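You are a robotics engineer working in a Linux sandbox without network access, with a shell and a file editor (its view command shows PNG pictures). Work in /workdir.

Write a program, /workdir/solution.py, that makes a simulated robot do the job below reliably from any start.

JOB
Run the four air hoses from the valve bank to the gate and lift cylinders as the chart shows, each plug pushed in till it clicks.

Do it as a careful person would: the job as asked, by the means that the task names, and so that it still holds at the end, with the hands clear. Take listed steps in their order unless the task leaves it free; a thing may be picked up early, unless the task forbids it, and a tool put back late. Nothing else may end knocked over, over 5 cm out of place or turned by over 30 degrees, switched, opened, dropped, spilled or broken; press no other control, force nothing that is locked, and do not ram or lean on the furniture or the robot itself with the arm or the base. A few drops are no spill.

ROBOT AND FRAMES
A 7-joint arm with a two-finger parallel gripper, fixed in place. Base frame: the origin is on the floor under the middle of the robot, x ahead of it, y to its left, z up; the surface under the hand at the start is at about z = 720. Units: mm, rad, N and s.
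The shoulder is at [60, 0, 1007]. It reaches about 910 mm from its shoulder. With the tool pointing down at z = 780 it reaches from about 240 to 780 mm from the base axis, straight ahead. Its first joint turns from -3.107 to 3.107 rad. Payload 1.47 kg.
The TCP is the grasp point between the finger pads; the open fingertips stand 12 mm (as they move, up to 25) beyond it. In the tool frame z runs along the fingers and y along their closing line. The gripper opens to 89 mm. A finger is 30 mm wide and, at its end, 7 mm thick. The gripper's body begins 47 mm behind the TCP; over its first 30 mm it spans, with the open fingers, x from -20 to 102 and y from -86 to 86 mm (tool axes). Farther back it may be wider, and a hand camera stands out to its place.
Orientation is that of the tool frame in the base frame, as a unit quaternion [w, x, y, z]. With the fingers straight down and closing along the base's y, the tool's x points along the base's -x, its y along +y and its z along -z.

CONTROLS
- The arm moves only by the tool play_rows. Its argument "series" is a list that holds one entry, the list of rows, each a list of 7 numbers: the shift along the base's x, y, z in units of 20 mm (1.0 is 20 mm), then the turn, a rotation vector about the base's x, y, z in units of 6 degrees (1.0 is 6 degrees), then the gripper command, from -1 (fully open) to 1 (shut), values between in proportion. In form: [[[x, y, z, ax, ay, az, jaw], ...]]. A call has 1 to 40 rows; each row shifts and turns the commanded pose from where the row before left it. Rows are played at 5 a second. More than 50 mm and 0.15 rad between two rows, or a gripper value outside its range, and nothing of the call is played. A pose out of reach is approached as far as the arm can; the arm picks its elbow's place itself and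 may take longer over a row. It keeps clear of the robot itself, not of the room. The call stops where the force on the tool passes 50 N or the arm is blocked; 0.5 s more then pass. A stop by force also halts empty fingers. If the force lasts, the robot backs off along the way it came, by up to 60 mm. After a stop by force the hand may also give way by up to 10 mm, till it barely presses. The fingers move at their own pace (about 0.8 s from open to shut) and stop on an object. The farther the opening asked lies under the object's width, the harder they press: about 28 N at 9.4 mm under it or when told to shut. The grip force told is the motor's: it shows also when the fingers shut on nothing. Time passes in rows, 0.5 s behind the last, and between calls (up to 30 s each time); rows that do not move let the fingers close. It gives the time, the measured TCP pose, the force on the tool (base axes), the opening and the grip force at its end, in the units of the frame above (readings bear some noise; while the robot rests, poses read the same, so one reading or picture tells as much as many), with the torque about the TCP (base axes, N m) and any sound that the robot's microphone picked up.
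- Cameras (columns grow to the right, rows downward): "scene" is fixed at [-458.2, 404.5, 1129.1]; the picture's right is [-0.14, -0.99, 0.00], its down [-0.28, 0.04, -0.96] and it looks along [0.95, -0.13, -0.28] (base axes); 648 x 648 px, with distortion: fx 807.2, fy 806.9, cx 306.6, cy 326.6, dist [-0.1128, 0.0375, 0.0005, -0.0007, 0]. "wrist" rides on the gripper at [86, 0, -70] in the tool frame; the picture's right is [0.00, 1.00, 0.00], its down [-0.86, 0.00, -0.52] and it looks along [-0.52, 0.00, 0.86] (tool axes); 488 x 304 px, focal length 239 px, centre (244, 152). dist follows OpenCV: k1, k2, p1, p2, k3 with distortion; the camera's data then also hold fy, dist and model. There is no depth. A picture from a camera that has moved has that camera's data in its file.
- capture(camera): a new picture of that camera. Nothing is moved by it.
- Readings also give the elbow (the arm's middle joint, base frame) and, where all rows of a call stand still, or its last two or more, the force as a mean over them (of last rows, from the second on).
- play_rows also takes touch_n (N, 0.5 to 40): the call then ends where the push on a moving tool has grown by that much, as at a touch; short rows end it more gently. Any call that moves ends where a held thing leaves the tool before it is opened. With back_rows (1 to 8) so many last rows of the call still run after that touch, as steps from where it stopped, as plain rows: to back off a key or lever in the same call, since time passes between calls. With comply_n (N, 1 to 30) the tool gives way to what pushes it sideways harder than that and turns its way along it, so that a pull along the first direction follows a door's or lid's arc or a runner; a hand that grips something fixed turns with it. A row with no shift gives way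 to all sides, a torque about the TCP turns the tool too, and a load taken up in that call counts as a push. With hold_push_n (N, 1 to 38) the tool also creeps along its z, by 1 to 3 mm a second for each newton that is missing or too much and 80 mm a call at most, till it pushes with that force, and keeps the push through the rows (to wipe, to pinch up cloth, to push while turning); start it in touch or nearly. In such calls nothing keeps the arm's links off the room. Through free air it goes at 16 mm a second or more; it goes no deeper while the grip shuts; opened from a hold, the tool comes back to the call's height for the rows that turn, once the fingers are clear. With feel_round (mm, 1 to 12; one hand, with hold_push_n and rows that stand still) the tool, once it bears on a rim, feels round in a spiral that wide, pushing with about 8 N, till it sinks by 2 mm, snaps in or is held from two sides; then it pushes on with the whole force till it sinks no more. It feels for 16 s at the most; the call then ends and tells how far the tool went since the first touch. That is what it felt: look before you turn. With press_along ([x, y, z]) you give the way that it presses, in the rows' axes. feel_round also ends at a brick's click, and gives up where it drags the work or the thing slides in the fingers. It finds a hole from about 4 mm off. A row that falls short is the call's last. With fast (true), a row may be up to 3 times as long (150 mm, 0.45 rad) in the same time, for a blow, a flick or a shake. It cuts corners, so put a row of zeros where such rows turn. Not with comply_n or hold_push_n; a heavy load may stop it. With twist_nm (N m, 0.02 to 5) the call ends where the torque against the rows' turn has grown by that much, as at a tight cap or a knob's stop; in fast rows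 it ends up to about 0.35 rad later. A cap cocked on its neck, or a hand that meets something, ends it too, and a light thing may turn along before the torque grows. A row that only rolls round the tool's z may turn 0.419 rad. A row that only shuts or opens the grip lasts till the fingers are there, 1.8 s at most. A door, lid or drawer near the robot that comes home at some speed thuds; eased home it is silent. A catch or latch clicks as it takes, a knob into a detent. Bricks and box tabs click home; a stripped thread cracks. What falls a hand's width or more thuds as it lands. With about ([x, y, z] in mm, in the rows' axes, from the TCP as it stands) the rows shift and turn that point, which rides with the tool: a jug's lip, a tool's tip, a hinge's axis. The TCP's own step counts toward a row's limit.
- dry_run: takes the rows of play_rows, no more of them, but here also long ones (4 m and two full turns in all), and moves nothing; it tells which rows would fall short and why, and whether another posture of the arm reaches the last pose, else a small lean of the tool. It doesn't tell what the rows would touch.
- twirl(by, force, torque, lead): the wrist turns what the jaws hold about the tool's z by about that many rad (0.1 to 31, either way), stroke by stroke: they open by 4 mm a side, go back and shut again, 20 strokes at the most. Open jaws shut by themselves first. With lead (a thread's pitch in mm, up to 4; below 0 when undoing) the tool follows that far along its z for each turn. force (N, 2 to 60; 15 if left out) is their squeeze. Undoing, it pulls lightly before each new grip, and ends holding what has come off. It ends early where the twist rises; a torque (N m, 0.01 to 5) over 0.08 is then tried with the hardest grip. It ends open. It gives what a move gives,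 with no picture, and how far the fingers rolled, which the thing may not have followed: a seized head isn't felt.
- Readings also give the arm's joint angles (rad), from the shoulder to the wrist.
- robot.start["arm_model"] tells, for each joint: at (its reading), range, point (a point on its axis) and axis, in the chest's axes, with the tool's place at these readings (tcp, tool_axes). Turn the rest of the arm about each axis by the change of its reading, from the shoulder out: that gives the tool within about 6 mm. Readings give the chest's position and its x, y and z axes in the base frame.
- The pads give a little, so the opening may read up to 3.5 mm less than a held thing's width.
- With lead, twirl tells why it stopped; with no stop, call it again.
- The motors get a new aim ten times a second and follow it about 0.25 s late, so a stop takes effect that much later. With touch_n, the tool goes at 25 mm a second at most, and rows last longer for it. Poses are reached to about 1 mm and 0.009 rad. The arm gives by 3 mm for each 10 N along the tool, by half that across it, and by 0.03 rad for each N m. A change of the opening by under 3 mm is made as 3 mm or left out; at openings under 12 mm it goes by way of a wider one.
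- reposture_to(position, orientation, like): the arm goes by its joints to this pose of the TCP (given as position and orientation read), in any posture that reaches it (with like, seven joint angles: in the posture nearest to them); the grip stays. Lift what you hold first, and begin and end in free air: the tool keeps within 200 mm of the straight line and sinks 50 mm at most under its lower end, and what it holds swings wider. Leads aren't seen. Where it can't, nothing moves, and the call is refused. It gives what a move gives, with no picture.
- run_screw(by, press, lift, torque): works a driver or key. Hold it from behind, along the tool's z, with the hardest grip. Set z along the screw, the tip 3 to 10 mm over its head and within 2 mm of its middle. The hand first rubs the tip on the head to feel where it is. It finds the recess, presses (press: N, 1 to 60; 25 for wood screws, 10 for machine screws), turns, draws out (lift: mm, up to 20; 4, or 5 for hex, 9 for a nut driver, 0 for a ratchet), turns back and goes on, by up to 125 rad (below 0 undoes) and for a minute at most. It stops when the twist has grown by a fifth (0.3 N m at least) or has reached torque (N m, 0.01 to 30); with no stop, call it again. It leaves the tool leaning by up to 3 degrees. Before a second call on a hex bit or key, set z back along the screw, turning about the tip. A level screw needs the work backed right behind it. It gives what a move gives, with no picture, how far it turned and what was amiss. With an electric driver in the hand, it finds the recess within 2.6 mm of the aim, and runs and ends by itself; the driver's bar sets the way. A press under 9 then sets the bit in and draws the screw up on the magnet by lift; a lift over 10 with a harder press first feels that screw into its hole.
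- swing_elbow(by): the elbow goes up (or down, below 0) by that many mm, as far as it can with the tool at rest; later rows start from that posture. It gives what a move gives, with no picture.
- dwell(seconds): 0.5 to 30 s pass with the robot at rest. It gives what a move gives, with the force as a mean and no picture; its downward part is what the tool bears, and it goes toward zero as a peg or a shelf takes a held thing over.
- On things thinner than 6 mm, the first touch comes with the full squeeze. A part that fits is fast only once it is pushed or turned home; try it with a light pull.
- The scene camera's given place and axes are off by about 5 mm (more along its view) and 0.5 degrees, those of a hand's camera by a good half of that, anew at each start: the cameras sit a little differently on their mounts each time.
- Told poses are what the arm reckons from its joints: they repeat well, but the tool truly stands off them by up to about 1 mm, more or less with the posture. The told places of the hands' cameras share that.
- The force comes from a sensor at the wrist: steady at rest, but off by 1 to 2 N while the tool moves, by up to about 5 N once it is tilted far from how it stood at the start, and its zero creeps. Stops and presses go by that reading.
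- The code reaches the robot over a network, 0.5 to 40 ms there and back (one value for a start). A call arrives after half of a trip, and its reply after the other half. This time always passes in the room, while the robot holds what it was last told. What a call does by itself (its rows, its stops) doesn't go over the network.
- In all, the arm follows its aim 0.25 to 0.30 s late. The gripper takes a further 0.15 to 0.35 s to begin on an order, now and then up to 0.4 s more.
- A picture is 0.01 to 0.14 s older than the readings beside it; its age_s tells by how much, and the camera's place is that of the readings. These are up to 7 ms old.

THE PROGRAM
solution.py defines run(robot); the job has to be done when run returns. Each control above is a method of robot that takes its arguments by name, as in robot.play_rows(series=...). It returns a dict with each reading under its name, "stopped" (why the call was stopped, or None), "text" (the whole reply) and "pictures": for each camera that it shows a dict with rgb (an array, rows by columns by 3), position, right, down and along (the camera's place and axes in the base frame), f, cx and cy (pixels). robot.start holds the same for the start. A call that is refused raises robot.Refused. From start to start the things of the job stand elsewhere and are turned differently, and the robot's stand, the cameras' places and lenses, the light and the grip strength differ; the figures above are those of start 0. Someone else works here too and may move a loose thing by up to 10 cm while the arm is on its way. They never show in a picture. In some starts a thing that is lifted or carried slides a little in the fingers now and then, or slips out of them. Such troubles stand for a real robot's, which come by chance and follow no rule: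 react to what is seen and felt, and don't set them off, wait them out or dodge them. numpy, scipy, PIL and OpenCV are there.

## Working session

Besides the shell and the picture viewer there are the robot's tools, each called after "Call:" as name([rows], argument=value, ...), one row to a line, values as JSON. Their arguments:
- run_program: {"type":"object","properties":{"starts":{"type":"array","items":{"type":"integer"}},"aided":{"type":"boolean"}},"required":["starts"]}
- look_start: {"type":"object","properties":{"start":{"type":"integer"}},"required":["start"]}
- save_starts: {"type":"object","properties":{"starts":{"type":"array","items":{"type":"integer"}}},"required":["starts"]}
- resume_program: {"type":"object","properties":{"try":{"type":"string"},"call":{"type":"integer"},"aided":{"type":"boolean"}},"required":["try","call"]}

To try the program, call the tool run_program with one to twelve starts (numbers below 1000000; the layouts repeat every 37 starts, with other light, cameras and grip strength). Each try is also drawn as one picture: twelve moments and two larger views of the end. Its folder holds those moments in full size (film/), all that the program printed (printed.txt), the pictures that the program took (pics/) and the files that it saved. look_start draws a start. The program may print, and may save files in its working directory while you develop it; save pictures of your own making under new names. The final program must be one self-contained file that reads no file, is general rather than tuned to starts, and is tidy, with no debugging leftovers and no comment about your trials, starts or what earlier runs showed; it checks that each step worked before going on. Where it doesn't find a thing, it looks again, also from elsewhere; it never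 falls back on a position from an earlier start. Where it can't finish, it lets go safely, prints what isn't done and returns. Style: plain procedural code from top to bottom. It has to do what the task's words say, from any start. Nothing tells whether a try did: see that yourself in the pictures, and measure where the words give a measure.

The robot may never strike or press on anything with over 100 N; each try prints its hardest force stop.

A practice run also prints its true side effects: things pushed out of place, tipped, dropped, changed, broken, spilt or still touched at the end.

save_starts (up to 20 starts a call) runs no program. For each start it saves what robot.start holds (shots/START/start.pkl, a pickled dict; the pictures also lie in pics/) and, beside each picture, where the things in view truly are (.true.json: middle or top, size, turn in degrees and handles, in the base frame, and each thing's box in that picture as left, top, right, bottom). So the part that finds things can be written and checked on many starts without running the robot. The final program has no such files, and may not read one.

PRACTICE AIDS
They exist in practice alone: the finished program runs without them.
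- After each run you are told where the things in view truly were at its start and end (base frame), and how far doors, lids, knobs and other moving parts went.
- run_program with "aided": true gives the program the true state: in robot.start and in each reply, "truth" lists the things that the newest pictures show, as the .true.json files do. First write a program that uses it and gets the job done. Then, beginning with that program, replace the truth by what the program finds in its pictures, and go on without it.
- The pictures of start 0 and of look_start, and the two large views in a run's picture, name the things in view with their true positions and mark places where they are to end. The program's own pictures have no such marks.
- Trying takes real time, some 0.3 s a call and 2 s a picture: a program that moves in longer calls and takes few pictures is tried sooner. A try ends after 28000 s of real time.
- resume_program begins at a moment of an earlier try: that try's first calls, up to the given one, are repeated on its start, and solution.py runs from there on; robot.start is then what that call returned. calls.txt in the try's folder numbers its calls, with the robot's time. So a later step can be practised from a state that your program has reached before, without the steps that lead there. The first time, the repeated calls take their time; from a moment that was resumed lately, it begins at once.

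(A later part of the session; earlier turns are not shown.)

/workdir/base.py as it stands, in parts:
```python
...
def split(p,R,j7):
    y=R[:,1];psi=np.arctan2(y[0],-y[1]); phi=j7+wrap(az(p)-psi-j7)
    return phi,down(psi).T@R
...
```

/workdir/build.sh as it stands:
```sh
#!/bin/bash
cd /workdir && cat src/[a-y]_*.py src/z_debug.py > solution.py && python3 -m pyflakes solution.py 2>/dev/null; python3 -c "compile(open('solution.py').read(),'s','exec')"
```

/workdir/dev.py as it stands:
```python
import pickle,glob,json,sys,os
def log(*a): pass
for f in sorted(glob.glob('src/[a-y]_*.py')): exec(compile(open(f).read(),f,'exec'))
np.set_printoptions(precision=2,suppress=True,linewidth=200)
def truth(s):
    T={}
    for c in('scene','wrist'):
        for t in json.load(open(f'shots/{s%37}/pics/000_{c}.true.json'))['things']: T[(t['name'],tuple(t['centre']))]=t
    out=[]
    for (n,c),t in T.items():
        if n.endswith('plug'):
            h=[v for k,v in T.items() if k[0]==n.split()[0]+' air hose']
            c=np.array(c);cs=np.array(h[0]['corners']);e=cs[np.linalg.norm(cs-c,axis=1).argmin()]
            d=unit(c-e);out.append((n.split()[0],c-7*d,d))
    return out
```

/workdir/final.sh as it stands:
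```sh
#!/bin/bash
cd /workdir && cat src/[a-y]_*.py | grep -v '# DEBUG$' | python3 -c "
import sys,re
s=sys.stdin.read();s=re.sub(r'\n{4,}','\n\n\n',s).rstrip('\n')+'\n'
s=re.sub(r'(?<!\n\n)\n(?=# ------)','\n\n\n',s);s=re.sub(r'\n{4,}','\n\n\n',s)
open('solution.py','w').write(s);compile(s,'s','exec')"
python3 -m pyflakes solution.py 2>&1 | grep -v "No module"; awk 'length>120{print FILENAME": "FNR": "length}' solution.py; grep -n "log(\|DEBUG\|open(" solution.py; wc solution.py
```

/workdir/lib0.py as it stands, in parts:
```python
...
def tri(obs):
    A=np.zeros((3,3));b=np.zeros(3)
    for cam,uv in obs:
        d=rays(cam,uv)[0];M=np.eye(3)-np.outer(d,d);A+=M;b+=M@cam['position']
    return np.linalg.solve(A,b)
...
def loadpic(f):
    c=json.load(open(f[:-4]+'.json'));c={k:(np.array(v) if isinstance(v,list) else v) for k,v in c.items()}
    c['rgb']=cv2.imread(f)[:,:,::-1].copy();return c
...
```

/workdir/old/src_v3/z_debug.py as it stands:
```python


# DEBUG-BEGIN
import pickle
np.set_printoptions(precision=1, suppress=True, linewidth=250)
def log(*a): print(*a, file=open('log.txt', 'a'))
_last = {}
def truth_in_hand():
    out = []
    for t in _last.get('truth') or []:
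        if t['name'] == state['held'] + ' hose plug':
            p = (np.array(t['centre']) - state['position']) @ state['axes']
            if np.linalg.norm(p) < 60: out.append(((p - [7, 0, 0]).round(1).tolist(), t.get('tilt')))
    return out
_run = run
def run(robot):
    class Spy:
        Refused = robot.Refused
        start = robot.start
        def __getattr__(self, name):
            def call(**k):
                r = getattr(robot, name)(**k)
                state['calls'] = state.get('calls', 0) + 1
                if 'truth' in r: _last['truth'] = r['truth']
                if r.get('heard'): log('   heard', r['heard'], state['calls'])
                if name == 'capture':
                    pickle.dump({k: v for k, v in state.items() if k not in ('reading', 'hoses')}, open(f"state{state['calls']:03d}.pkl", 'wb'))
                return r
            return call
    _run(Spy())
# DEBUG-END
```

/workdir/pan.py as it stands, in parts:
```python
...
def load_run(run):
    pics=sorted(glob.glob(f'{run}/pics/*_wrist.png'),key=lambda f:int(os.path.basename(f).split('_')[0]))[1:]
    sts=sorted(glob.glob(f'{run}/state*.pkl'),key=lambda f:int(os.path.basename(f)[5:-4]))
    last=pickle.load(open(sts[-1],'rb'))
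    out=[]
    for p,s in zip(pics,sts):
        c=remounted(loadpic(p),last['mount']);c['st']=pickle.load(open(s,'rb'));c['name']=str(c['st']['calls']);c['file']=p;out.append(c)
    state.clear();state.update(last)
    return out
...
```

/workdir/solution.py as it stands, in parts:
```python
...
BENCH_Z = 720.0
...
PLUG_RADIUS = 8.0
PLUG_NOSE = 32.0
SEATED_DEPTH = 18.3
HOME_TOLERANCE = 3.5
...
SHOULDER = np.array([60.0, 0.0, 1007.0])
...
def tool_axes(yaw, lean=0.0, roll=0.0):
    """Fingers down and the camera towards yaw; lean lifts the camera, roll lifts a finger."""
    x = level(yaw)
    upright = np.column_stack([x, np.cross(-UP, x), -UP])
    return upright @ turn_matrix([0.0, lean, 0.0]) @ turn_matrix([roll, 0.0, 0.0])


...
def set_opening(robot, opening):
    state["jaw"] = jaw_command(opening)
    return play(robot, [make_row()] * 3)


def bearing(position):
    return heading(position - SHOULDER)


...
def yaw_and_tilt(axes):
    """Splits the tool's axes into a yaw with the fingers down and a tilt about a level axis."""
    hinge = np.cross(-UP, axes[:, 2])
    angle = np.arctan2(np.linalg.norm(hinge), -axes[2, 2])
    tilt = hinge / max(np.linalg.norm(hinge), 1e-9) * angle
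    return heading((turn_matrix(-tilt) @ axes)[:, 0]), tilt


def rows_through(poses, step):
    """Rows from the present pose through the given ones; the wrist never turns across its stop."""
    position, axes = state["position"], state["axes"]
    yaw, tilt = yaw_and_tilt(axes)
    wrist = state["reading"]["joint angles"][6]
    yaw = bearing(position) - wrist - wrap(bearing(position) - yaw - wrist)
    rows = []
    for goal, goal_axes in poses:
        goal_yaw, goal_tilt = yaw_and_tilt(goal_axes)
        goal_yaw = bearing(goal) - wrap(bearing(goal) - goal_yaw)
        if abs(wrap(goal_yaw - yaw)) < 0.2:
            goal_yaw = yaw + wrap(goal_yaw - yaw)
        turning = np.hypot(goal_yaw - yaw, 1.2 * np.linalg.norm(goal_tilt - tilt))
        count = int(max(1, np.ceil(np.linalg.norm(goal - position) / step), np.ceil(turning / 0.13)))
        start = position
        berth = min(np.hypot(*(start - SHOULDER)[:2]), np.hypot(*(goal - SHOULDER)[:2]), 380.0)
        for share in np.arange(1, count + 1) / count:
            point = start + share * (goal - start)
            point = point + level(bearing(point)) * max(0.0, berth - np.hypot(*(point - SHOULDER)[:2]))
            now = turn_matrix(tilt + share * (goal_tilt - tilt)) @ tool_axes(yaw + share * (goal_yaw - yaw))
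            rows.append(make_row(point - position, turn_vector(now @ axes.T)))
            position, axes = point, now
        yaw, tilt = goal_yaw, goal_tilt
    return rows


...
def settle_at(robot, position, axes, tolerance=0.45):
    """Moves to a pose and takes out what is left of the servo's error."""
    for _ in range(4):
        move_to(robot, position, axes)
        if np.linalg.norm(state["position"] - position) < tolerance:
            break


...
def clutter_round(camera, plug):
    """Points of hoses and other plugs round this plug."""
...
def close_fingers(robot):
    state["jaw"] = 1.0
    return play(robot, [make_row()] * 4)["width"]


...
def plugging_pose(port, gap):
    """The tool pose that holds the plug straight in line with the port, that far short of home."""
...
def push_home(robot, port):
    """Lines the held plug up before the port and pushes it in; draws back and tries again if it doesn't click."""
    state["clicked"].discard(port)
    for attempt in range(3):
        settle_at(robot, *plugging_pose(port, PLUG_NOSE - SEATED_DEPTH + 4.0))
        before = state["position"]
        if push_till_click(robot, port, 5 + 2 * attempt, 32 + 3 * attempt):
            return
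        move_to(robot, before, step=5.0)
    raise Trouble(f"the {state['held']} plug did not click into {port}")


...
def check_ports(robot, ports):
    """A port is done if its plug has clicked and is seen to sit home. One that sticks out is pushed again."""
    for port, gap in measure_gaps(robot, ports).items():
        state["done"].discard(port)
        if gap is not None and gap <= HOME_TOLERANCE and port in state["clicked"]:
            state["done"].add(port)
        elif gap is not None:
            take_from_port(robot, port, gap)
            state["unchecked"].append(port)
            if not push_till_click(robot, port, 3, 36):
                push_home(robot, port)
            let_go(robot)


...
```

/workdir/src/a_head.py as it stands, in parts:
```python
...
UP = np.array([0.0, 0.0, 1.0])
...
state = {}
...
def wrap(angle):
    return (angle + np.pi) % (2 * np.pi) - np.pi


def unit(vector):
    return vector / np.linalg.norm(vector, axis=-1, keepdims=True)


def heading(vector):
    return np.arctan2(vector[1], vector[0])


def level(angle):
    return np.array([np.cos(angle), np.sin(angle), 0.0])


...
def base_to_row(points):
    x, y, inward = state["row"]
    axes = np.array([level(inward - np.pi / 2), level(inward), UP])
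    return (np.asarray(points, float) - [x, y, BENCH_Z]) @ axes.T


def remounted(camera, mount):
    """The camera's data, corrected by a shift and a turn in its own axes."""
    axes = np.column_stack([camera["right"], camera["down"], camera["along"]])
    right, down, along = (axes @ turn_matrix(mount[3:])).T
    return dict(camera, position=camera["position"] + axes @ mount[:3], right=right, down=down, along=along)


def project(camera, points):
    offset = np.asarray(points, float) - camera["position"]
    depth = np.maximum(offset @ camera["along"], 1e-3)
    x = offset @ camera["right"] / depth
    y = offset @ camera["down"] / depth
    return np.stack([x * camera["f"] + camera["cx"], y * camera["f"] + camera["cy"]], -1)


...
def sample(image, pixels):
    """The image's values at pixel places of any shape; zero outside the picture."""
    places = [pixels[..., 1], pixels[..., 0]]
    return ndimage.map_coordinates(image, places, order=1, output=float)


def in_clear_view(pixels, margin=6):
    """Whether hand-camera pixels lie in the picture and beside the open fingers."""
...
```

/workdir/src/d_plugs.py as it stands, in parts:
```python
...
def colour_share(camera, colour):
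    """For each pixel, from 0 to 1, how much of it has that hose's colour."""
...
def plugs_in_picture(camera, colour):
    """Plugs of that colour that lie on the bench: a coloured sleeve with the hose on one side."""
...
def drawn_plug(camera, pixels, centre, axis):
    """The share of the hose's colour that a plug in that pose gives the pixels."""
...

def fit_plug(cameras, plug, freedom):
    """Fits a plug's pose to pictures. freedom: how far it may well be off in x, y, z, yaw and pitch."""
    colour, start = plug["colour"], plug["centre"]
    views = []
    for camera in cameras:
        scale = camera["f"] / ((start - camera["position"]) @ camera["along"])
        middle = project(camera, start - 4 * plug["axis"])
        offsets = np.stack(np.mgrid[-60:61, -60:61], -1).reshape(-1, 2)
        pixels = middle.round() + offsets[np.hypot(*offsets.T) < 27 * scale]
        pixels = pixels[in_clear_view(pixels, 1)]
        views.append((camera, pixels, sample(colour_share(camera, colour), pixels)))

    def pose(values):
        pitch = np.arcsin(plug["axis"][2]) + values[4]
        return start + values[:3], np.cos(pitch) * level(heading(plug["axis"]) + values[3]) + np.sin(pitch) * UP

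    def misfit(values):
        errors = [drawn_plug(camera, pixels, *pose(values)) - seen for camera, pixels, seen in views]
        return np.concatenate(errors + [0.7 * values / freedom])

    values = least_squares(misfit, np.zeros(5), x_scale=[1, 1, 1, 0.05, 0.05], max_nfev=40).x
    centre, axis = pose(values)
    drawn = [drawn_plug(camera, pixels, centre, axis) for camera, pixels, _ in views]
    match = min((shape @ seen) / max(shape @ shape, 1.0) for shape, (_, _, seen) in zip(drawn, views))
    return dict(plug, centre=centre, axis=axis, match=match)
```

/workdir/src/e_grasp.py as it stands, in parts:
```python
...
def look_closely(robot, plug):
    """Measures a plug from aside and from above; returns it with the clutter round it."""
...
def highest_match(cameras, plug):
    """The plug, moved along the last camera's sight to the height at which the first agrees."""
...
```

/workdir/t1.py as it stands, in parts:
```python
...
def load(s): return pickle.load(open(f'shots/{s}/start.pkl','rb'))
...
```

View /workdir/v/a.png

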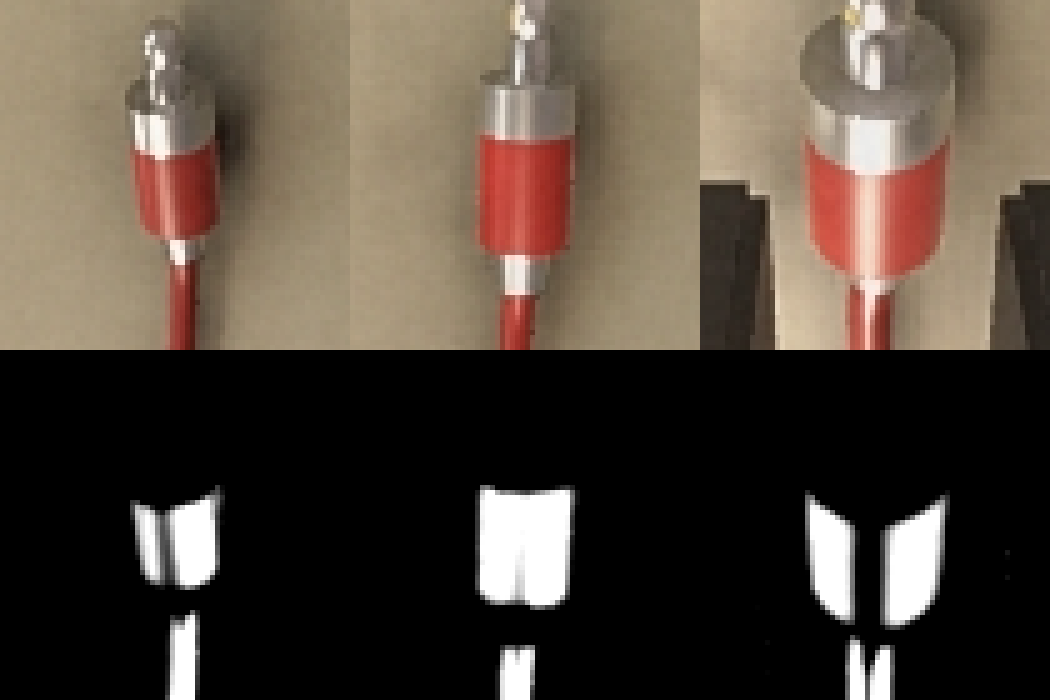

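```bash
cd /workdir && f=$(grep -l "^def fit_plug" src/*.py); cp $f old/before_glare.py; python3 - $f <<'E'
import sys
p=sys.argv[1];s=open(p).read()
def sub(a,b):
    global s
    assert s.count(a)==1,a
    s=s.replace(a,b)
sub('''def fit_plug(cameras, plug, freedom):''','''def plug_view(camera, plug):
    """The pixels round a plug, their share of its colour, and weights that leave out the glare along its sleeve."""
    share = colour_share(camera, plug["colour"])
    scale = camera["f"] / ((plug["centre"] - camera["position"]) @ camera["along"])
    middle = project(camera, plug["centre"] - 4 * plug["axis"])
    offsets = np.stack(np.mgrid[-60:61, -60:61], -1).reshape(-1, 2)
    pixels = middle.round() + offsets[np.hypot(*offsets.T) < 27 * scale]
    pixels = pixels[in_clear_view(pixels, 1)]
    seen = sample(share, pixels)
    x, y = unit(project(camera, plug["centre"]) - middle)
    across = scale * np.arange(1, 7)[:, None] * [-y, x]
    between = np.minimum(*(sample(share, pixels[:, None] + side * across).max(1) for side in (-1, 1)))
    return pixels, seen, 1 - np.clip(2 * (between - seen), 0, 1)


def fit_plug(cameras, plug, freedom):''')
a=s.index('    colour, start = plug["colour"], plug["centre"]\n');b=s.index('    def pose(values):')
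s=s[:a]+'    views = [(camera, *plug_view(camera, plug)) for camera in cameras]\n\n'+s[b:]
sub('''        return start + values[:3], np.cos(pitch) * level(heading(plug["axis"]) + values[3]) + np.sin(pitch) * UP
''','''        axis = np.cos(pitch) * level(heading(plug["axis"]) + values[3]) + np.sin(pitch) * UP
        return plug["centre"] + values[:3], axis
''')
sub('''        errors = [drawn_plug(camera, pixels, *pose(values)) - seen for camera, pixels, seen in views]
''','''        errors = [weight * (drawn_plug(camera, pixels, *pose(values)) - seen) for camera, pixels, seen, weight in views]
''')
a=s.index('    drawn = [drawn_plug(camera, pixels, centre');b=s.index('    return dict(plug, centre=centre, axis=axis, match')
s=s[:a]+'''    drawn = [(weight * drawn_plug(camera, pixels, centre, axis), seen) for camera, pixels, seen, weight in views]
    match = min((shape @ seen) / max(shape @ shape, 1.0) for shape, seen in drawn)
'''+s[b:]
open(p,'w').write(s)
E
cat > t24.py <<'E'
# offline: repeat close look + hover fit with the old and the new fit
exec(open('dev.py').read())
from lib0 import loadpic
import pickle,re,multiprocessing as mp
new_fit=fit_plug
src=open('old/before_glare.py').read();exec(src[src.index('def fit_plug'):].split('\n\n\n')[0]);old_fit=fit_plug
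def job(a):
    global fit_plug,look_at
    run,fs,sts,i=a;st=pickle.load(open(f'{run}/state{sts[i+2]:03d}.pkl','rb'));state.clear();state.update(st)
    cams=[remounted(loadpic(f),state['mount']) for f in fs[i:i+3]];o=[]
    for fit_plug in(old_fit,new_fit):
        it=iter(cams);look_at=lambda *a:next(it)
        try: p,_=look_closely(None,state['misses'][-1])
        except Trouble as e: return None
        n=fit_plug([cams[2]],p,[4,4,1e-3,.15,1e-5]);d=n['centre']-p['centre']
        o+=[p['match'],n['match'],d@p['axis'],d@np.cross(UP,p['axis']),p['centre'][2]-720,np.degrees(wrap(heading(n['axis'])-heading(p['axis']))),*n['centre'][:2]]
    return run[5:],sts[i+2],p['colour'],o
J=[]
for run in sorted(glob.glob('runs/028_*')+glob.glob('runs/034_*')+glob.glob('runs/045_*')):
    fs=sorted(glob.glob(f'{run}/pics/*_wrist.png'),key=lambda f:int(os.path.basename(f).split('_')[0]))[1:]
    sts=sorted(int(os.path.basename(f)[5:-4]) for f in glob.glob(f'{run}/state*.pkl'))
    S=[pickle.load(open(f'{run}/state{s:03d}.pkl','rb')) for s in sts]
    for i in range(len(sts)-2):
        if S[i+2]['jaw']>0 and S[i+2].get('misses') and S[i+2]['position'][2]<830: J.append((run,fs,sts,i))
with mp.Pool(os.cpu_count()) as P: R=[r for r in P.map(job,J) if r]
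pickle.dump(R,open('v/t24.pkl','wb'))
A=np.array([r[3] for r in R]);print(len(R))
for k,nm in enumerate(['match','hovermatch','along','side','z','dyaw']):
    print(nm,np.percentile(A[:,k],[0,1,5,50,95,99,100]),np.percentile(A[:,8+k],[0,1,5,50,95,99,100]))
for r in R:
    o=np.array(r[3])
    if np.hypot(*(o[6:8]-o[14:16]))>1.2 or np.hypot(*o[10:12])>1.8: print(*r[:3],o[:6].round(1),o[8:14].round(1),np.hypot(*(o[6:8]-o[14:16])).round(1))
E
nproc; time OMP_NUM_THREADS=1 python3 t24.py
```

```text
2
484
match [0.62 0.66 0.81 0.91 0.97 0.99 1.  ] [0.62 0.76 0.83 0.92 0.98 1.   1.01]
hovermatch [0.36 0.59 0.71 0.86 0.95 0.96 0.98] [0.36 0.73 0.82 0.9  0.96 0.98 1.01]
along [-5.04 -3.94 -1.93 -0.04  0.66  1.1   2.03] [-4.44 -3.37 -1.65  0.06  0.76  1.12  3.03]
side [-1.57 -1.02 -0.65 -0.04  0.57  0.93  1.27] [-1.57 -1.05 -0.64 -0.05  0.56  0.94  1.29]
z [ 8.    8.    8.    8.   11.41 13.99 25.2 ] [ 8.    8.    8.    8.   11.33 14.16 25.25]
dyaw [-8.02 -1.83 -1.01 -0.05  1.    1.47  3.53] [-8.07 -1.76 -1.02 -0.08  1.04  1.49  3.5 ]
028_start104 209 red [ 1.   1.  -1.9 -0.9  8.   1.3] [ 1.   1.  -2.  -0.9  8.   1.1] 0.2
028_start106 251 red [ 0.9  0.7 -3.2 -0.1 10.7 -1.1] [ 0.9  0.9 -2.  -0.1 10.7 -0.5] 1.4
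028_start107 234 red [ 0.9  0.6 -3.3  0.4 10.3 -0.8] [ 0.9  0.8 -2.5  0.4 10.3 -0.6] 1.0
028_start90 329 red [ 0.9  0.7 -2.9  0.3 10.7 -0.3] [ 0.9  0.8 -2.   0.3 10.7 -0.1] 1.0
028_start98 361 red [ 1.   0.8 -3.1  0.1 10.7 -0. ] [ 1.   0.9 -2.6  0.1 10.7  0.1] 0.4
034_start111 222 red [ 0.9  0.8 -3.6  0.   9.8 -0.7] [ 0.9  0.9 -3.1  0.   9.9 -0.5] 0.5
034_start113 322 yellow [ 0.9  0.7 -2.6 -0.4 11.8  1.9] [ 0.9  0.8 -2.  -0.5 11.8  1.2] 0.6
034_start115 379 red [ 0.9  0.7 -4.1 -0.1  9.9 -1.4] [ 0.9  0.9 -3.  -0.1 10.  -0.8] 1.3
034_start117 75 blue [ 1.   0.9  2.   1.3 10.7  0. ] [ 1.   0.9  2.3  1.3 10.5  0.1] 0.2
034_start119 164 green [ 0.8  0.9  0.3  0.2 11.4 -2.1] [ 0.8  0.8 -1.   0.3 11.5  1.8] 2.4
034_start119 526 red [ 0.9  0.9 -0.5 -0.  10.5  0.4] [ 0.9  0.8 -1.7 -0.1  9.9 -0.9] 2.1
034_start130 281 yellow [ 0.6  0.8 -3.1 -0.1 11.3  1.2] [ 0.7  0.9 -2.9 -0.  11.2  1.2] 0.2
034_start137 406 red [ 0.9  0.8 -2.7 -0.6 10.4 -1.8] [ 0.9  0.8 -2.1 -0.6 10.4 -1.8] 0.5
034_start146 565 yellow [ 0.9  0.8 -5.  -0.4  9.9 -2. ] [ 0.9  0.8 -4.4 -0.3  9.8 -1.8] 0.5
045_start201 223 blue [ 0.8  0.8  1.5  0.3  8.  -0.5] [0.8 0.9 3.  0.4 8.  0.2] 1.6
045_start201 794 red [ 1.   0.9 -2.5 -0.5 11.5  0.5] [ 1.   0.9 -1.9 -0.5 11.7  0.4] 0.3
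045_start201 827 red [ 0.7  0.6 -3.6  0.9  8.  -1.2] [ 0.8  0.7 -3.2  0.9  8.  -1.1] 0.4
045_start201 876 red [ 0.7  0.6 -4.1  0.5  8.  -0.6] [ 0.8  0.7 -3.8  0.5  8.  -0.6] 0.4
045_start201 926 red [ 0.7  0.6 -3.4  0.5  8.  -0.7] [ 0.8  0.7 -3.1  0.5  8.  -0.7] 0.4
045_start201 983 red [ 0.7  0.6 -3.6  0.3  8.  -0.6] [ 0.7  0.7 -3.3  0.3  8.  -0.6] 0.4
045_start201 1039 red [ 0.7  0.6 -3.9  0.4  8.  -1. ] [ 0.8  0.7 -3.6  0.4  8.  -1.1] 0.4
045_start201 1097 red [ 0.7  0.6 -4.  -0.   8.  -0.7] [ 0.8  0.7 -3.6 -0.   8.  -0.7] 0.5
045_start201 1150 red [ 0.7  0.6 -4.   0.4  8.  -0.9] [ 0.8  0.7 -3.6  0.4  8.  -1. ] 0.4
045_start204 514 yellow [ 0.8  0.7  1.2 -0.4 12.6  0.1] [ 0.8  0.8 -0.2 -0.3 12.2  1.6] 2.3
045_start204 631 red [ 0.9  0.6 -2.9 -0.4 11.  -1.1] [ 0.9  0.7 -2.  -0.4 11.  -0.8] 1.0
045_start204 1054 red [ 0.9  0.7 -3.1 -1.6 11.8  3.5] [ 0.9  0.8 -2.6 -1.6 11.8  3.5] 0.5
045_start207 346 yellow [ 0.9  0.8 -2.3 -0.6 12.9 -0.1] [ 0.9  0.9 -2.  -0.6 12.9 -0.4] 0.3
045_start207 381 yellow [ 0.9  0.8 -1.5 -0.7  8.  -0.1] [ 0.9  0.9 -1.7 -0.7  8.  -0.3] 0.3
real	4m57.869s
user	9m35.856s
sys	0m1.500s
```

```bash
cd /workdir && cat > t23.py <<'E'
exec(open('dev.py').read())
from lib0 import loadpic
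import pickle
def show(run,call):
    run='runs/'+run
    fs=sorted(glob.glob(f'{run}/pics/*_wrist.png'),key=lambda f:int(os.path.basename(f).split('_')[0]))[1:]
    sts=sorted(int(os.path.basename(f)[5:-4]) for f in glob.glob(f'{run}/state*.pkl'));i=sts.index(call)
    state.update(pickle.load(open(f'{run}/state{call:03d}.pkl','rb')))
    cams=[remounted(loadpic(f),state['mount']) for f in fs[i-2:i+1]]
    p=state['misses'][-1];pr=lambda t,q:print(t,base_to_row(q['centre']),np.degrees([heading(q['axis']),np.arcsin(q['axis'][2])]),round(q['match'],2))
    q=fit_plug(cams[:2],highest_match(cams[:2],p),[8,8,8,.3,.2]);pr('2 views',q)
    r=fit_plug(cams,q,[8,8,8,.3,.5]);pr('3 views',r)
    r=fit_plug(cams,r,[8,8,8,.3,.5]);pr('3 views',r)
    for dz,dp in((3,.3),(3,-.3),(6,0)):
        t=fit_plug(cams,dict(r,centre=r['centre']+dz*UP,axis=unit(r['axis']+dp*UP)),[8,8,8,.3,.5]);pr('  other start',t)
    out=[]
    for c in cams:
        m=project(c,r['centre']).round().astype(int);K=5;H=40
        a=cv2.resize(c['rgb'][m[1]-H:m[1]+H,m[0]-H:m[0]+H],None,fx=K,fy=K,interpolation=cv2.INTER_CUBIC).copy()
        s=unit(np.cross(UP,r['axis']));u=np.cross(r['axis'],s)
        for x,rad in((-18,3.5),(-10,8),(10,8),(18,8),(32,3)):
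            P=[r['centre']+x*r['axis']+rad*(np.cos(t)*s+np.sin(t)*u) for t in np.linspace(0,6.28,30)]
            cv2.polylines(a,[((project(c,P)-m+H+.5)*K).astype('i4')],True,(0,255,255),1)
        out.append(a)
    return np.hstack(out)
cv2.imwrite('v/a.png',np.vstack([show('045_start201',876),show('034_start115',379),show('034_start146',565)])[...,::-1])
E
python3 t23.py; grep -A4 "hover \[-\?[345]" runs/034_start146/log.txt runs/034_start115/log.txt | cut -c1-140
```

```text
2 views [-427.36  -79.28    9.08] [110.33  11.11] 0.85
3 views [-427.64  -79.44    9.27] [110.06  14.91] 0.87
3 views [-427.64  -79.44    9.27] [110.05  14.91] 0.87
  other start [-427.64  -79.44    9.29] [110.06  15.02] 0.86
  other start [-427.62  -79.45    9.25] [110.03  14.84] 0.88
  other start [-427.64  -79.44    9.26] [110.03  14.89] 0.86
2 views [-49.82 105.48  10.03] [-27.42 -15.9 ] 0.92
3 views [-49.42 105.53  11.28] [-27.88 -10.22] 0.88
3 views [-49.42 105.53  11.28] [-27.9  -10.18] 0.88
  other start [-49.37 105.54  11.26] [-27.98  -9.94] 0.88
  other start [-49.42 105.53  11.28] [-27.89 -10.24] 0.88
  other start [-49.42 105.53  11.27] [-27.9  -10.22] 0.88
2 views [-56.76 143.41   9.79] [ 29.39 -19.1 ] 0.87
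3 views [-55.54 143.74  10.95] [27.48 -4.91] 0.85
3 views [-55.52 143.74  10.96] [27.42 -4.77] 0.85
  other start [-54.98 144.02  10.76] [27.19 -1.44] 0.85
  other start [-55.56 143.73  10.97] [27.47 -5.06] 0.86
  other start [-55.54 143.73  10.97] [27.45 -4.96] 0.85
runs/034_start146/log.txt:hover [-5.   0.4  1.7] -2.0 0.76
runs/034_start146/log.txt-grip [ 2.2 -1.1 20.4] 15.5 [0.0, -0.6, -0.3]
runs/034_start146/log.txt-   push valve 3 18.3 [-0.1 -0.   0. ] [-2.4 -0.   0.2] None 15.5
runs/034_start146/log.txt-   push valve 3 9.4 [11.6 -0.7  2.5] [-2.7  0.1  0.5] None 15.5
runs/034_start146/log.txt-   push valve 3 9.3 [11.7 -0.6  2.6] [-4.6 -0.4 -0.5] None 15.5
--
runs/034_start115/log.txt:hover [-4.1  0.   1.4] -1.4 0.74
runs/034_start115/log.txt-grip [ 2.5  0.8 21.5] 15.5 [0.2, -0.2, -0.2]
runs/034_start115/log.txt-   push valve 1 16.5 [1.8 0.3 0.5] [-0.6  0.3 -0.3] None 15.5
runs/034_start115/log.txt-   heard snap 390
runs/034_start115/log.txt-   push valve 1 2.7 [19.4  0.4 -1.7] [-1.5  0.1 -0.6] snap 15.5
```

View /workdir/v/a.png

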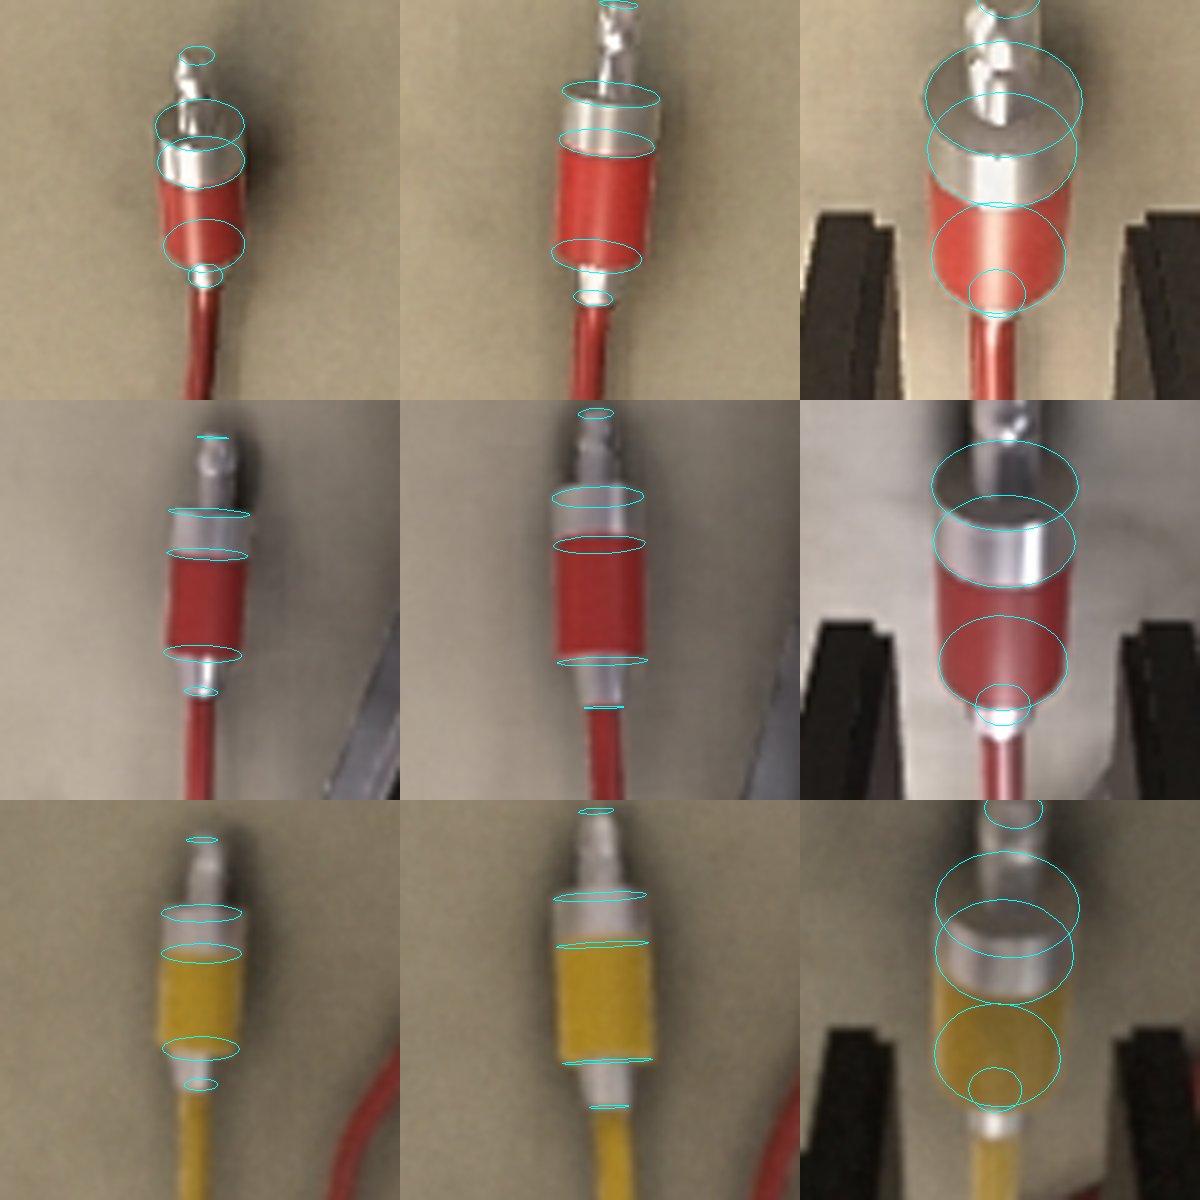

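```bash
cd /workdir && cat > t24.py <<'E'
exec(open('dev.py').read())
from lib0 import loadpic
import pickle,re,multiprocessing as mp
def job(a):
    run,fs,sts,i=a;st=pickle.load(open(f'{run}/state{sts[i+2]:03d}.pkl','rb'));state.clear();state.update(st)
    cams=[remounted(loadpic(f),state['mount']) for f in fs[i:i+3]];p=state['misses'][-1]
    near=[o for o in plugs_in_picture(cams[1],p['colour']) if np.linalg.norm(o['centre']-p['centre'])<45]
    if not near: return
    p=min(near,key=lambda o:np.linalg.norm(o['centre']-p['centre']))
    q=fit_plug(cams[:2],highest_match(cams[:2],p),[8,8,8,.3,.2])
    r=fit_plug(cams,q,[8,8,8,.3,.2]);n=fit_plug(cams[2:],r,[4,4,1e-3,.15,1e-5])
    f=dict(r,centre=np.array([*r['centre'][:2],728]),axis=level(heading(r['axis'])));f=fit_plug(cams[2:],f,[4,4,1e-3,.15,1e-5])
    P=lambda x:np.degrees(np.arcsin(x['axis'][2]))
    return run[5:],sts[i+2],p['colour'],[q['centre'][2]-720,P(q),r['centre'][2]-720,P(r),r['match'],(n['centre']-q['centre'])@q['axis'],(f['centre']-q['centre'])@q['axis']]
J=[]
for run in sorted(glob.glob('runs/028_*')+glob.glob('runs/034_*')+glob.glob('runs/045_*')):
    fs=sorted(glob.glob(f'{run}/pics/*_wrist.png'),key=lambda f:int(os.path.basename(f).split('_')[0]))[1:]
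    sts=sorted(int(os.path.basename(f)[5:-4]) for f in glob.glob(f'{run}/state*.pkl'))
    S=[pickle.load(open(f'{run}/state{s:03d}.pkl','rb')) for s in sts]
    for i in range(len(sts)-2):
        if S[i+2]['jaw']>0 and S[i+2].get('misses') and S[i+2]['position'][2]<830: J.append((run,fs,sts,i))
with mp.Pool(os.cpu_count()) as P: R=[r for r in P.map(job,J) if r]
pickle.dump(R,open('v/t24.pkl','wb'))
A=np.array([r[3] for r in R]);print(len(R))
im=np.full((500,1500,3),255,'u1')
def pl(k,x,y,c): cv2.circle(im,(int(250+500*k+x*9),int(480-y)),2,c,-1)
for k in(0,1):
    for p in np.arange(-25,25,.5): pl(k,p,(8*np.cos(np.radians(p))+np.sin(np.radians(abs(p)))*(10 if p>0 else 18)-5)*40,(200,200,200))
    for a in A: pl(k,a[1+2*k],(a[2*k]-5)*40,(0,0,200))
for p in np.arange(-25,25,.5): pl(2,p,240,(200,200,200))
for a in A: pl(2,a[3],240+40*a[5],(200,0,0));pl(2,a[3],240+40*a[6],(0,160,0))
cv2.imwrite('v/a.png',im)
E
time OMP_NUM_THREADS=1 python3 t24.py
```

```text
484
real	5m11.945s
user	10m3.463s
sys	0m1.735s
```

View /workdir/v/a.png

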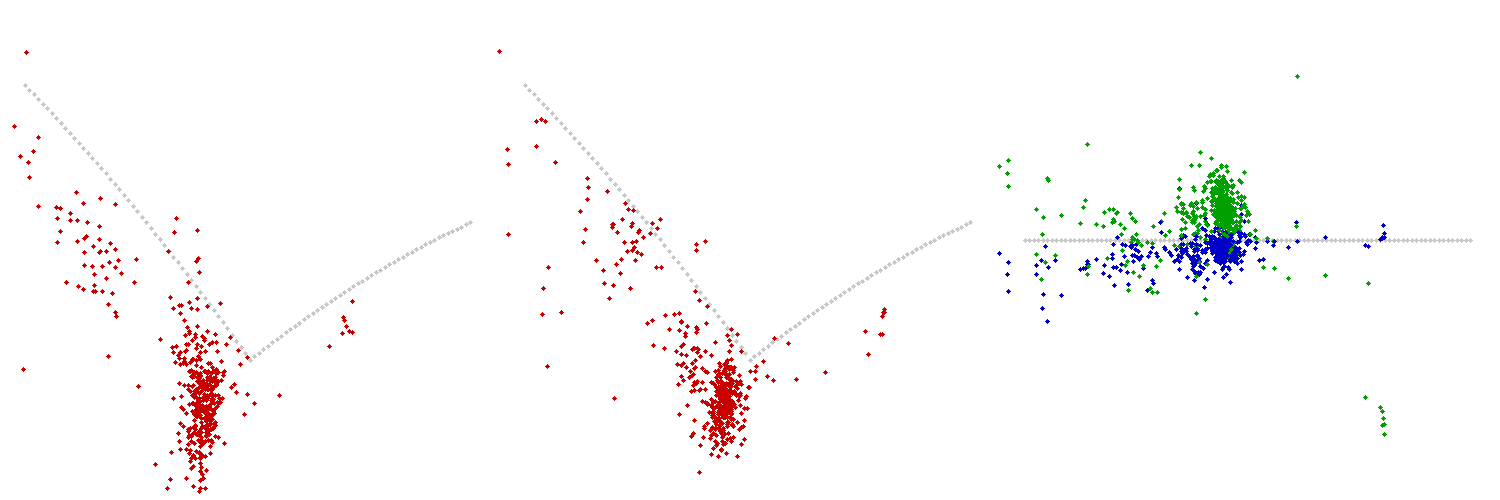

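```bash
cd /workdir && grep -n 'clicked"\]\|clicked=\|HOME_TOL' src/*.py; grep -n "def look_closely" -A28 src/e_grasp.py | tail -16; grep -n "def take_plug" -A24 src/e_grasp.py
```

```text
src/a_head.py:50:HOME_TOLERANCE = 3.5
src/f_carry.py:147:            state["clicked"].add(port)
src/f_carry.py:158:    state["clicked"].discard(port)
src/f_carry.py:204:        if gap is not None and gap <= HOME_TOLERANCE and port in state["clicked"]:
src/g_main.py:219:    state.update(clicked=set(), unchecked=[], done=set(), caught=set())
54-            if np.linalg.norm(other["centre"] - centre) < 45]
55-    if not near:
56-        raise Trouble(f"the {plug['colour']} plug is not where it was seen")
57-    plug = min(near, key=lambda other: np.linalg.norm(other["centre"] - centre))
58-    plug = fit_plug(cameras, highest_match(cameras, plug), [8, 8, 8, 0.3, 0.2])
59-    log("close", plug["colour"], base_to_row(plug["centre"]), np.degrees([heading(plug["axis"]) - state["row"][2] + np.pi / 2, np.arcsin(plug["axis"][2])]), round(plug["match"], 2))  # DEBUG
60-    if plug["centre"][2] < BENCH_Z + PLUG_RADIUS + 1.8:
61-        plug.update(centre=np.array([*plug["centre"][:2], BENCH_Z + PLUG_RADIUS]), axis=level(heading(plug["axis"])))
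62-        plug = fit_plug(cameras, plug, [8, 8, 1e-3, 0.3, 1e-5])
63-    if plug["match"] < 0.6:
64-        raise Trouble(f"the {plug['colour']} plug is not seen well")
65-    return plug, clutter_round(cameras[-1], plug)
66-
67-
68-def highest_match(cameras, plug):
69-    """The plug, moved along the last camera's sight to the height at which the first agrees."""
121:def take_plug(robot, plug, grasp):
122-    """Comes down on the plug, makes sure that it still lies there, and grips it."""
123-    position, axes = grasp["position"], grasp["axes"]
124-    hover(robot, position, axes)
125-    camera = take_picture(robot)
126-    now = fit_plug([camera], plug, [4, 4, 1e-3, 0.15, 1e-5])
127-    shift = now["centre"] - plug["centre"]
128-    log("hover", shift @ axes, np.degrees(heading(now["axis"]) - heading(plug["axis"])).round(1), round(now["match"], 2))  # DEBUG
129-    if now["match"] < 0.45 or np.linalg.norm(shift) > 8:
130-        raise Trouble(f"the {plug['colour']} plug has moved")
131-    lower_to(robot, position + shift, axes)
132-    if (now["centre"] - state["position"]) @ state["axes"][:, 2] > FINGERTIP + 0.8:
133-        raise Trouble(f"something is in the way of the {plug['colour']} plug")
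134-    close_fingers(robot)
135-    grip = (now["centre"] - state["position"]) @ state["axes"]
136-    state["held"] = plug["colour"]
137-    state["grip"] = np.array([grip[0], 0.0, grip[2]])
138-    state["grip pitch"] = np.arcsin(-now["axis"] @ state["axes"][:, 2])
139-    log("grip", grip, state["reading"]["width"], state["reading"]["wrist_force"])  # DEBUG
140-    if not holds_plug():
141-        raise Trouble(f"the grip on the {plug['colour']} plug is not clean")
142-
143-
144-def grip_is_fit():
145-    """Whether the plug is held well enough to be pushed home; a second plug takes a deeper grip."""
```

```bash
cd /workdir && python3 - <<'E'
import glob
def sub(g,a,b):
    p,=glob.glob(g);s=open(p).read();assert s.count(a)==1,a;open(p,'w').write(s.replace(a,b))
sub('src/a_*.py','HOME_TOLERANCE = 3.5\n','HOME_TOLERANCE = 3.5\nCREEP_TOLERANCE = 1.7\n')
sub('src/f_*.py','state["clicked"].add(port)','state["clicked"][port] = HOME_TOLERANCE')
sub('src/f_*.py','state["clicked"].discard(port)','state["clicked"].pop(port, None)')
sub('src/f_*.py','''        if gap is not None and gap <= HOME_TOLERANCE and port in state["clicked"]:
''','''        if gap is not None and gap <= state["clicked"].get(port, -np.inf):
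            state["clicked"][port] = min(state["clicked"][port], gap + CREEP_TOLERANCE)
''')
sub('src/f_*.py','''    """A port is done if its plug has clicked and is seen to sit home. One that sticks out is pushed again."""
''','''    """A port is done if its plug has clicked, is seen to sit home and has not crept out since; else it is pushed again.

    state["clicked"] holds, for each port that has clicked, the largest gap that still counts as home.
    """
''')
sub('src/f_*.py','PLUG_NOSE - SEATED_DEPTH + 4.0','PLUG_NOSE - SEATED_DEPTH + 6.0')
sub('src/g_*.py','clicked=set()','clicked={}')
sub('src/e_*.py','''    if plug["centre"][2] < BENCH_Z + PLUG_RADIUS + 1.8:
''','''    if plug["centre"][2] < BENCH_Z + PLUG_RADIUS + 1.8 and -0.22 < plug["axis"][2] < 0.07:
''')
sub('src/e_*.py','''    return plug, clutter_round(cameras[-1], plug)
''','''    return dict(plug, cameras=cameras), clutter_round(cameras[-1], plug)
''')
sub('src/e_*.py','''    now = fit_plug([camera], plug, [4, 4, 1e-3, 0.15, 1e-5])
    shift = now["centre"] - plug["centre"]
''','''    tilted = abs(plug["axis"][2]) > 0.01
    now = fit_plug([*plug["cameras"], camera], plug, [8, 8, 8, 0.3, 0.2]) if tilted else plug
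    now = fit_plug([camera], now, [4, 4, 1e-3, 0.15, 1e-5])
    shift = (now["centre"] - plug["centre"]) * [1, 1, 0]
''')
sub('src/b_*.py','''        count = int(max(1, np.ceil(np.linalg.norm(goal - position) / step), np.ceil(turning / 0.13)))
        start = position
        berth = min(np.hypot(*(start - SHOULDER)[:2]), np.hypot(*(goal - SHOULDER)[:2]), 380.0)
''','''        start = position
        radii = np.hypot(*(np.linspace(start, goal, 21) - SHOULDER)[:, :2].T)
        berth = min(radii[0], radii[-1], 380.0)
        detour = max(1.0, berth / max(radii.min(), 50.0))
        count = int(max(1, np.ceil(detour * np.linalg.norm(goal - start) / step), np.ceil(turning / 0.13)))
''')
E
python3 - <<'E'
exec(open('dev.py').read())
import pickle
st=pickle.load(open('runs/045_start203/state249.pkl','rb'));state.update(st)
state['reading']={'joint angles':[-0.1,-0.6,1.,2.6,0.6,0.9,0.5]}
rng=np.random.default_rng(0);worst=np.zeros(2)
for i in range(1500):
    P=[SHOULDER+rng.uniform(230,750)*level(rng.uniform(-1.3,2.2))+UP*rng.uniform(-200,200) for _ in(0,1)]
    A=[tool_axes(bearing(p)-rng.uniform(-2.9,2.9),rng.uniform(-.4,.4)) for p in P]
    if abs(bearing(P[0])-bearing(P[1]))>2.8: continue
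    state.update(position=P[0],axes=A[0]);state['reading']['joint angles'][6]=wrap(bearing(P[0])-yaw_and_tilt(A[0])[0])
    R=np.array(rows_through([(P[1],A[1])],36.))
    worst=np.maximum(worst,[np.linalg.norm(R[:,:3],axis=1).max()*20,np.radians(np.linalg.norm(R[:,3:6],axis=1).max()*6)])
print(worst)
E
./final.sh; ./build.sh; cat >> solution.py <<'E'

_push_home, _n = push_home, dict(p=0)
def push_home(robot, port):
    _n['p'] += 1
    if _n['p'] in (3, 8):
        settle_at(robot, *plugging_pose(port, PLUG_NOSE - SEATED_DEPTH + (1.0 if _n['p'] != 8 else 4.0)))
        log('   heard DROPPED AT', port); set_opening(robot, 26); close_fingers(robot)
    return _push_home(robot, port)
E
```

```text
[36.81  0.13]
455:        patch = -60 * np.log(sample(rgb[..., 1] + rgb[..., 2], pixels) + 30)
539:    logs = np.log(cv2.GaussianBlur(rgb.astype(np.float32), (0, 0), 0.5) + 10)
 1381  7758 62626 solution.py
```

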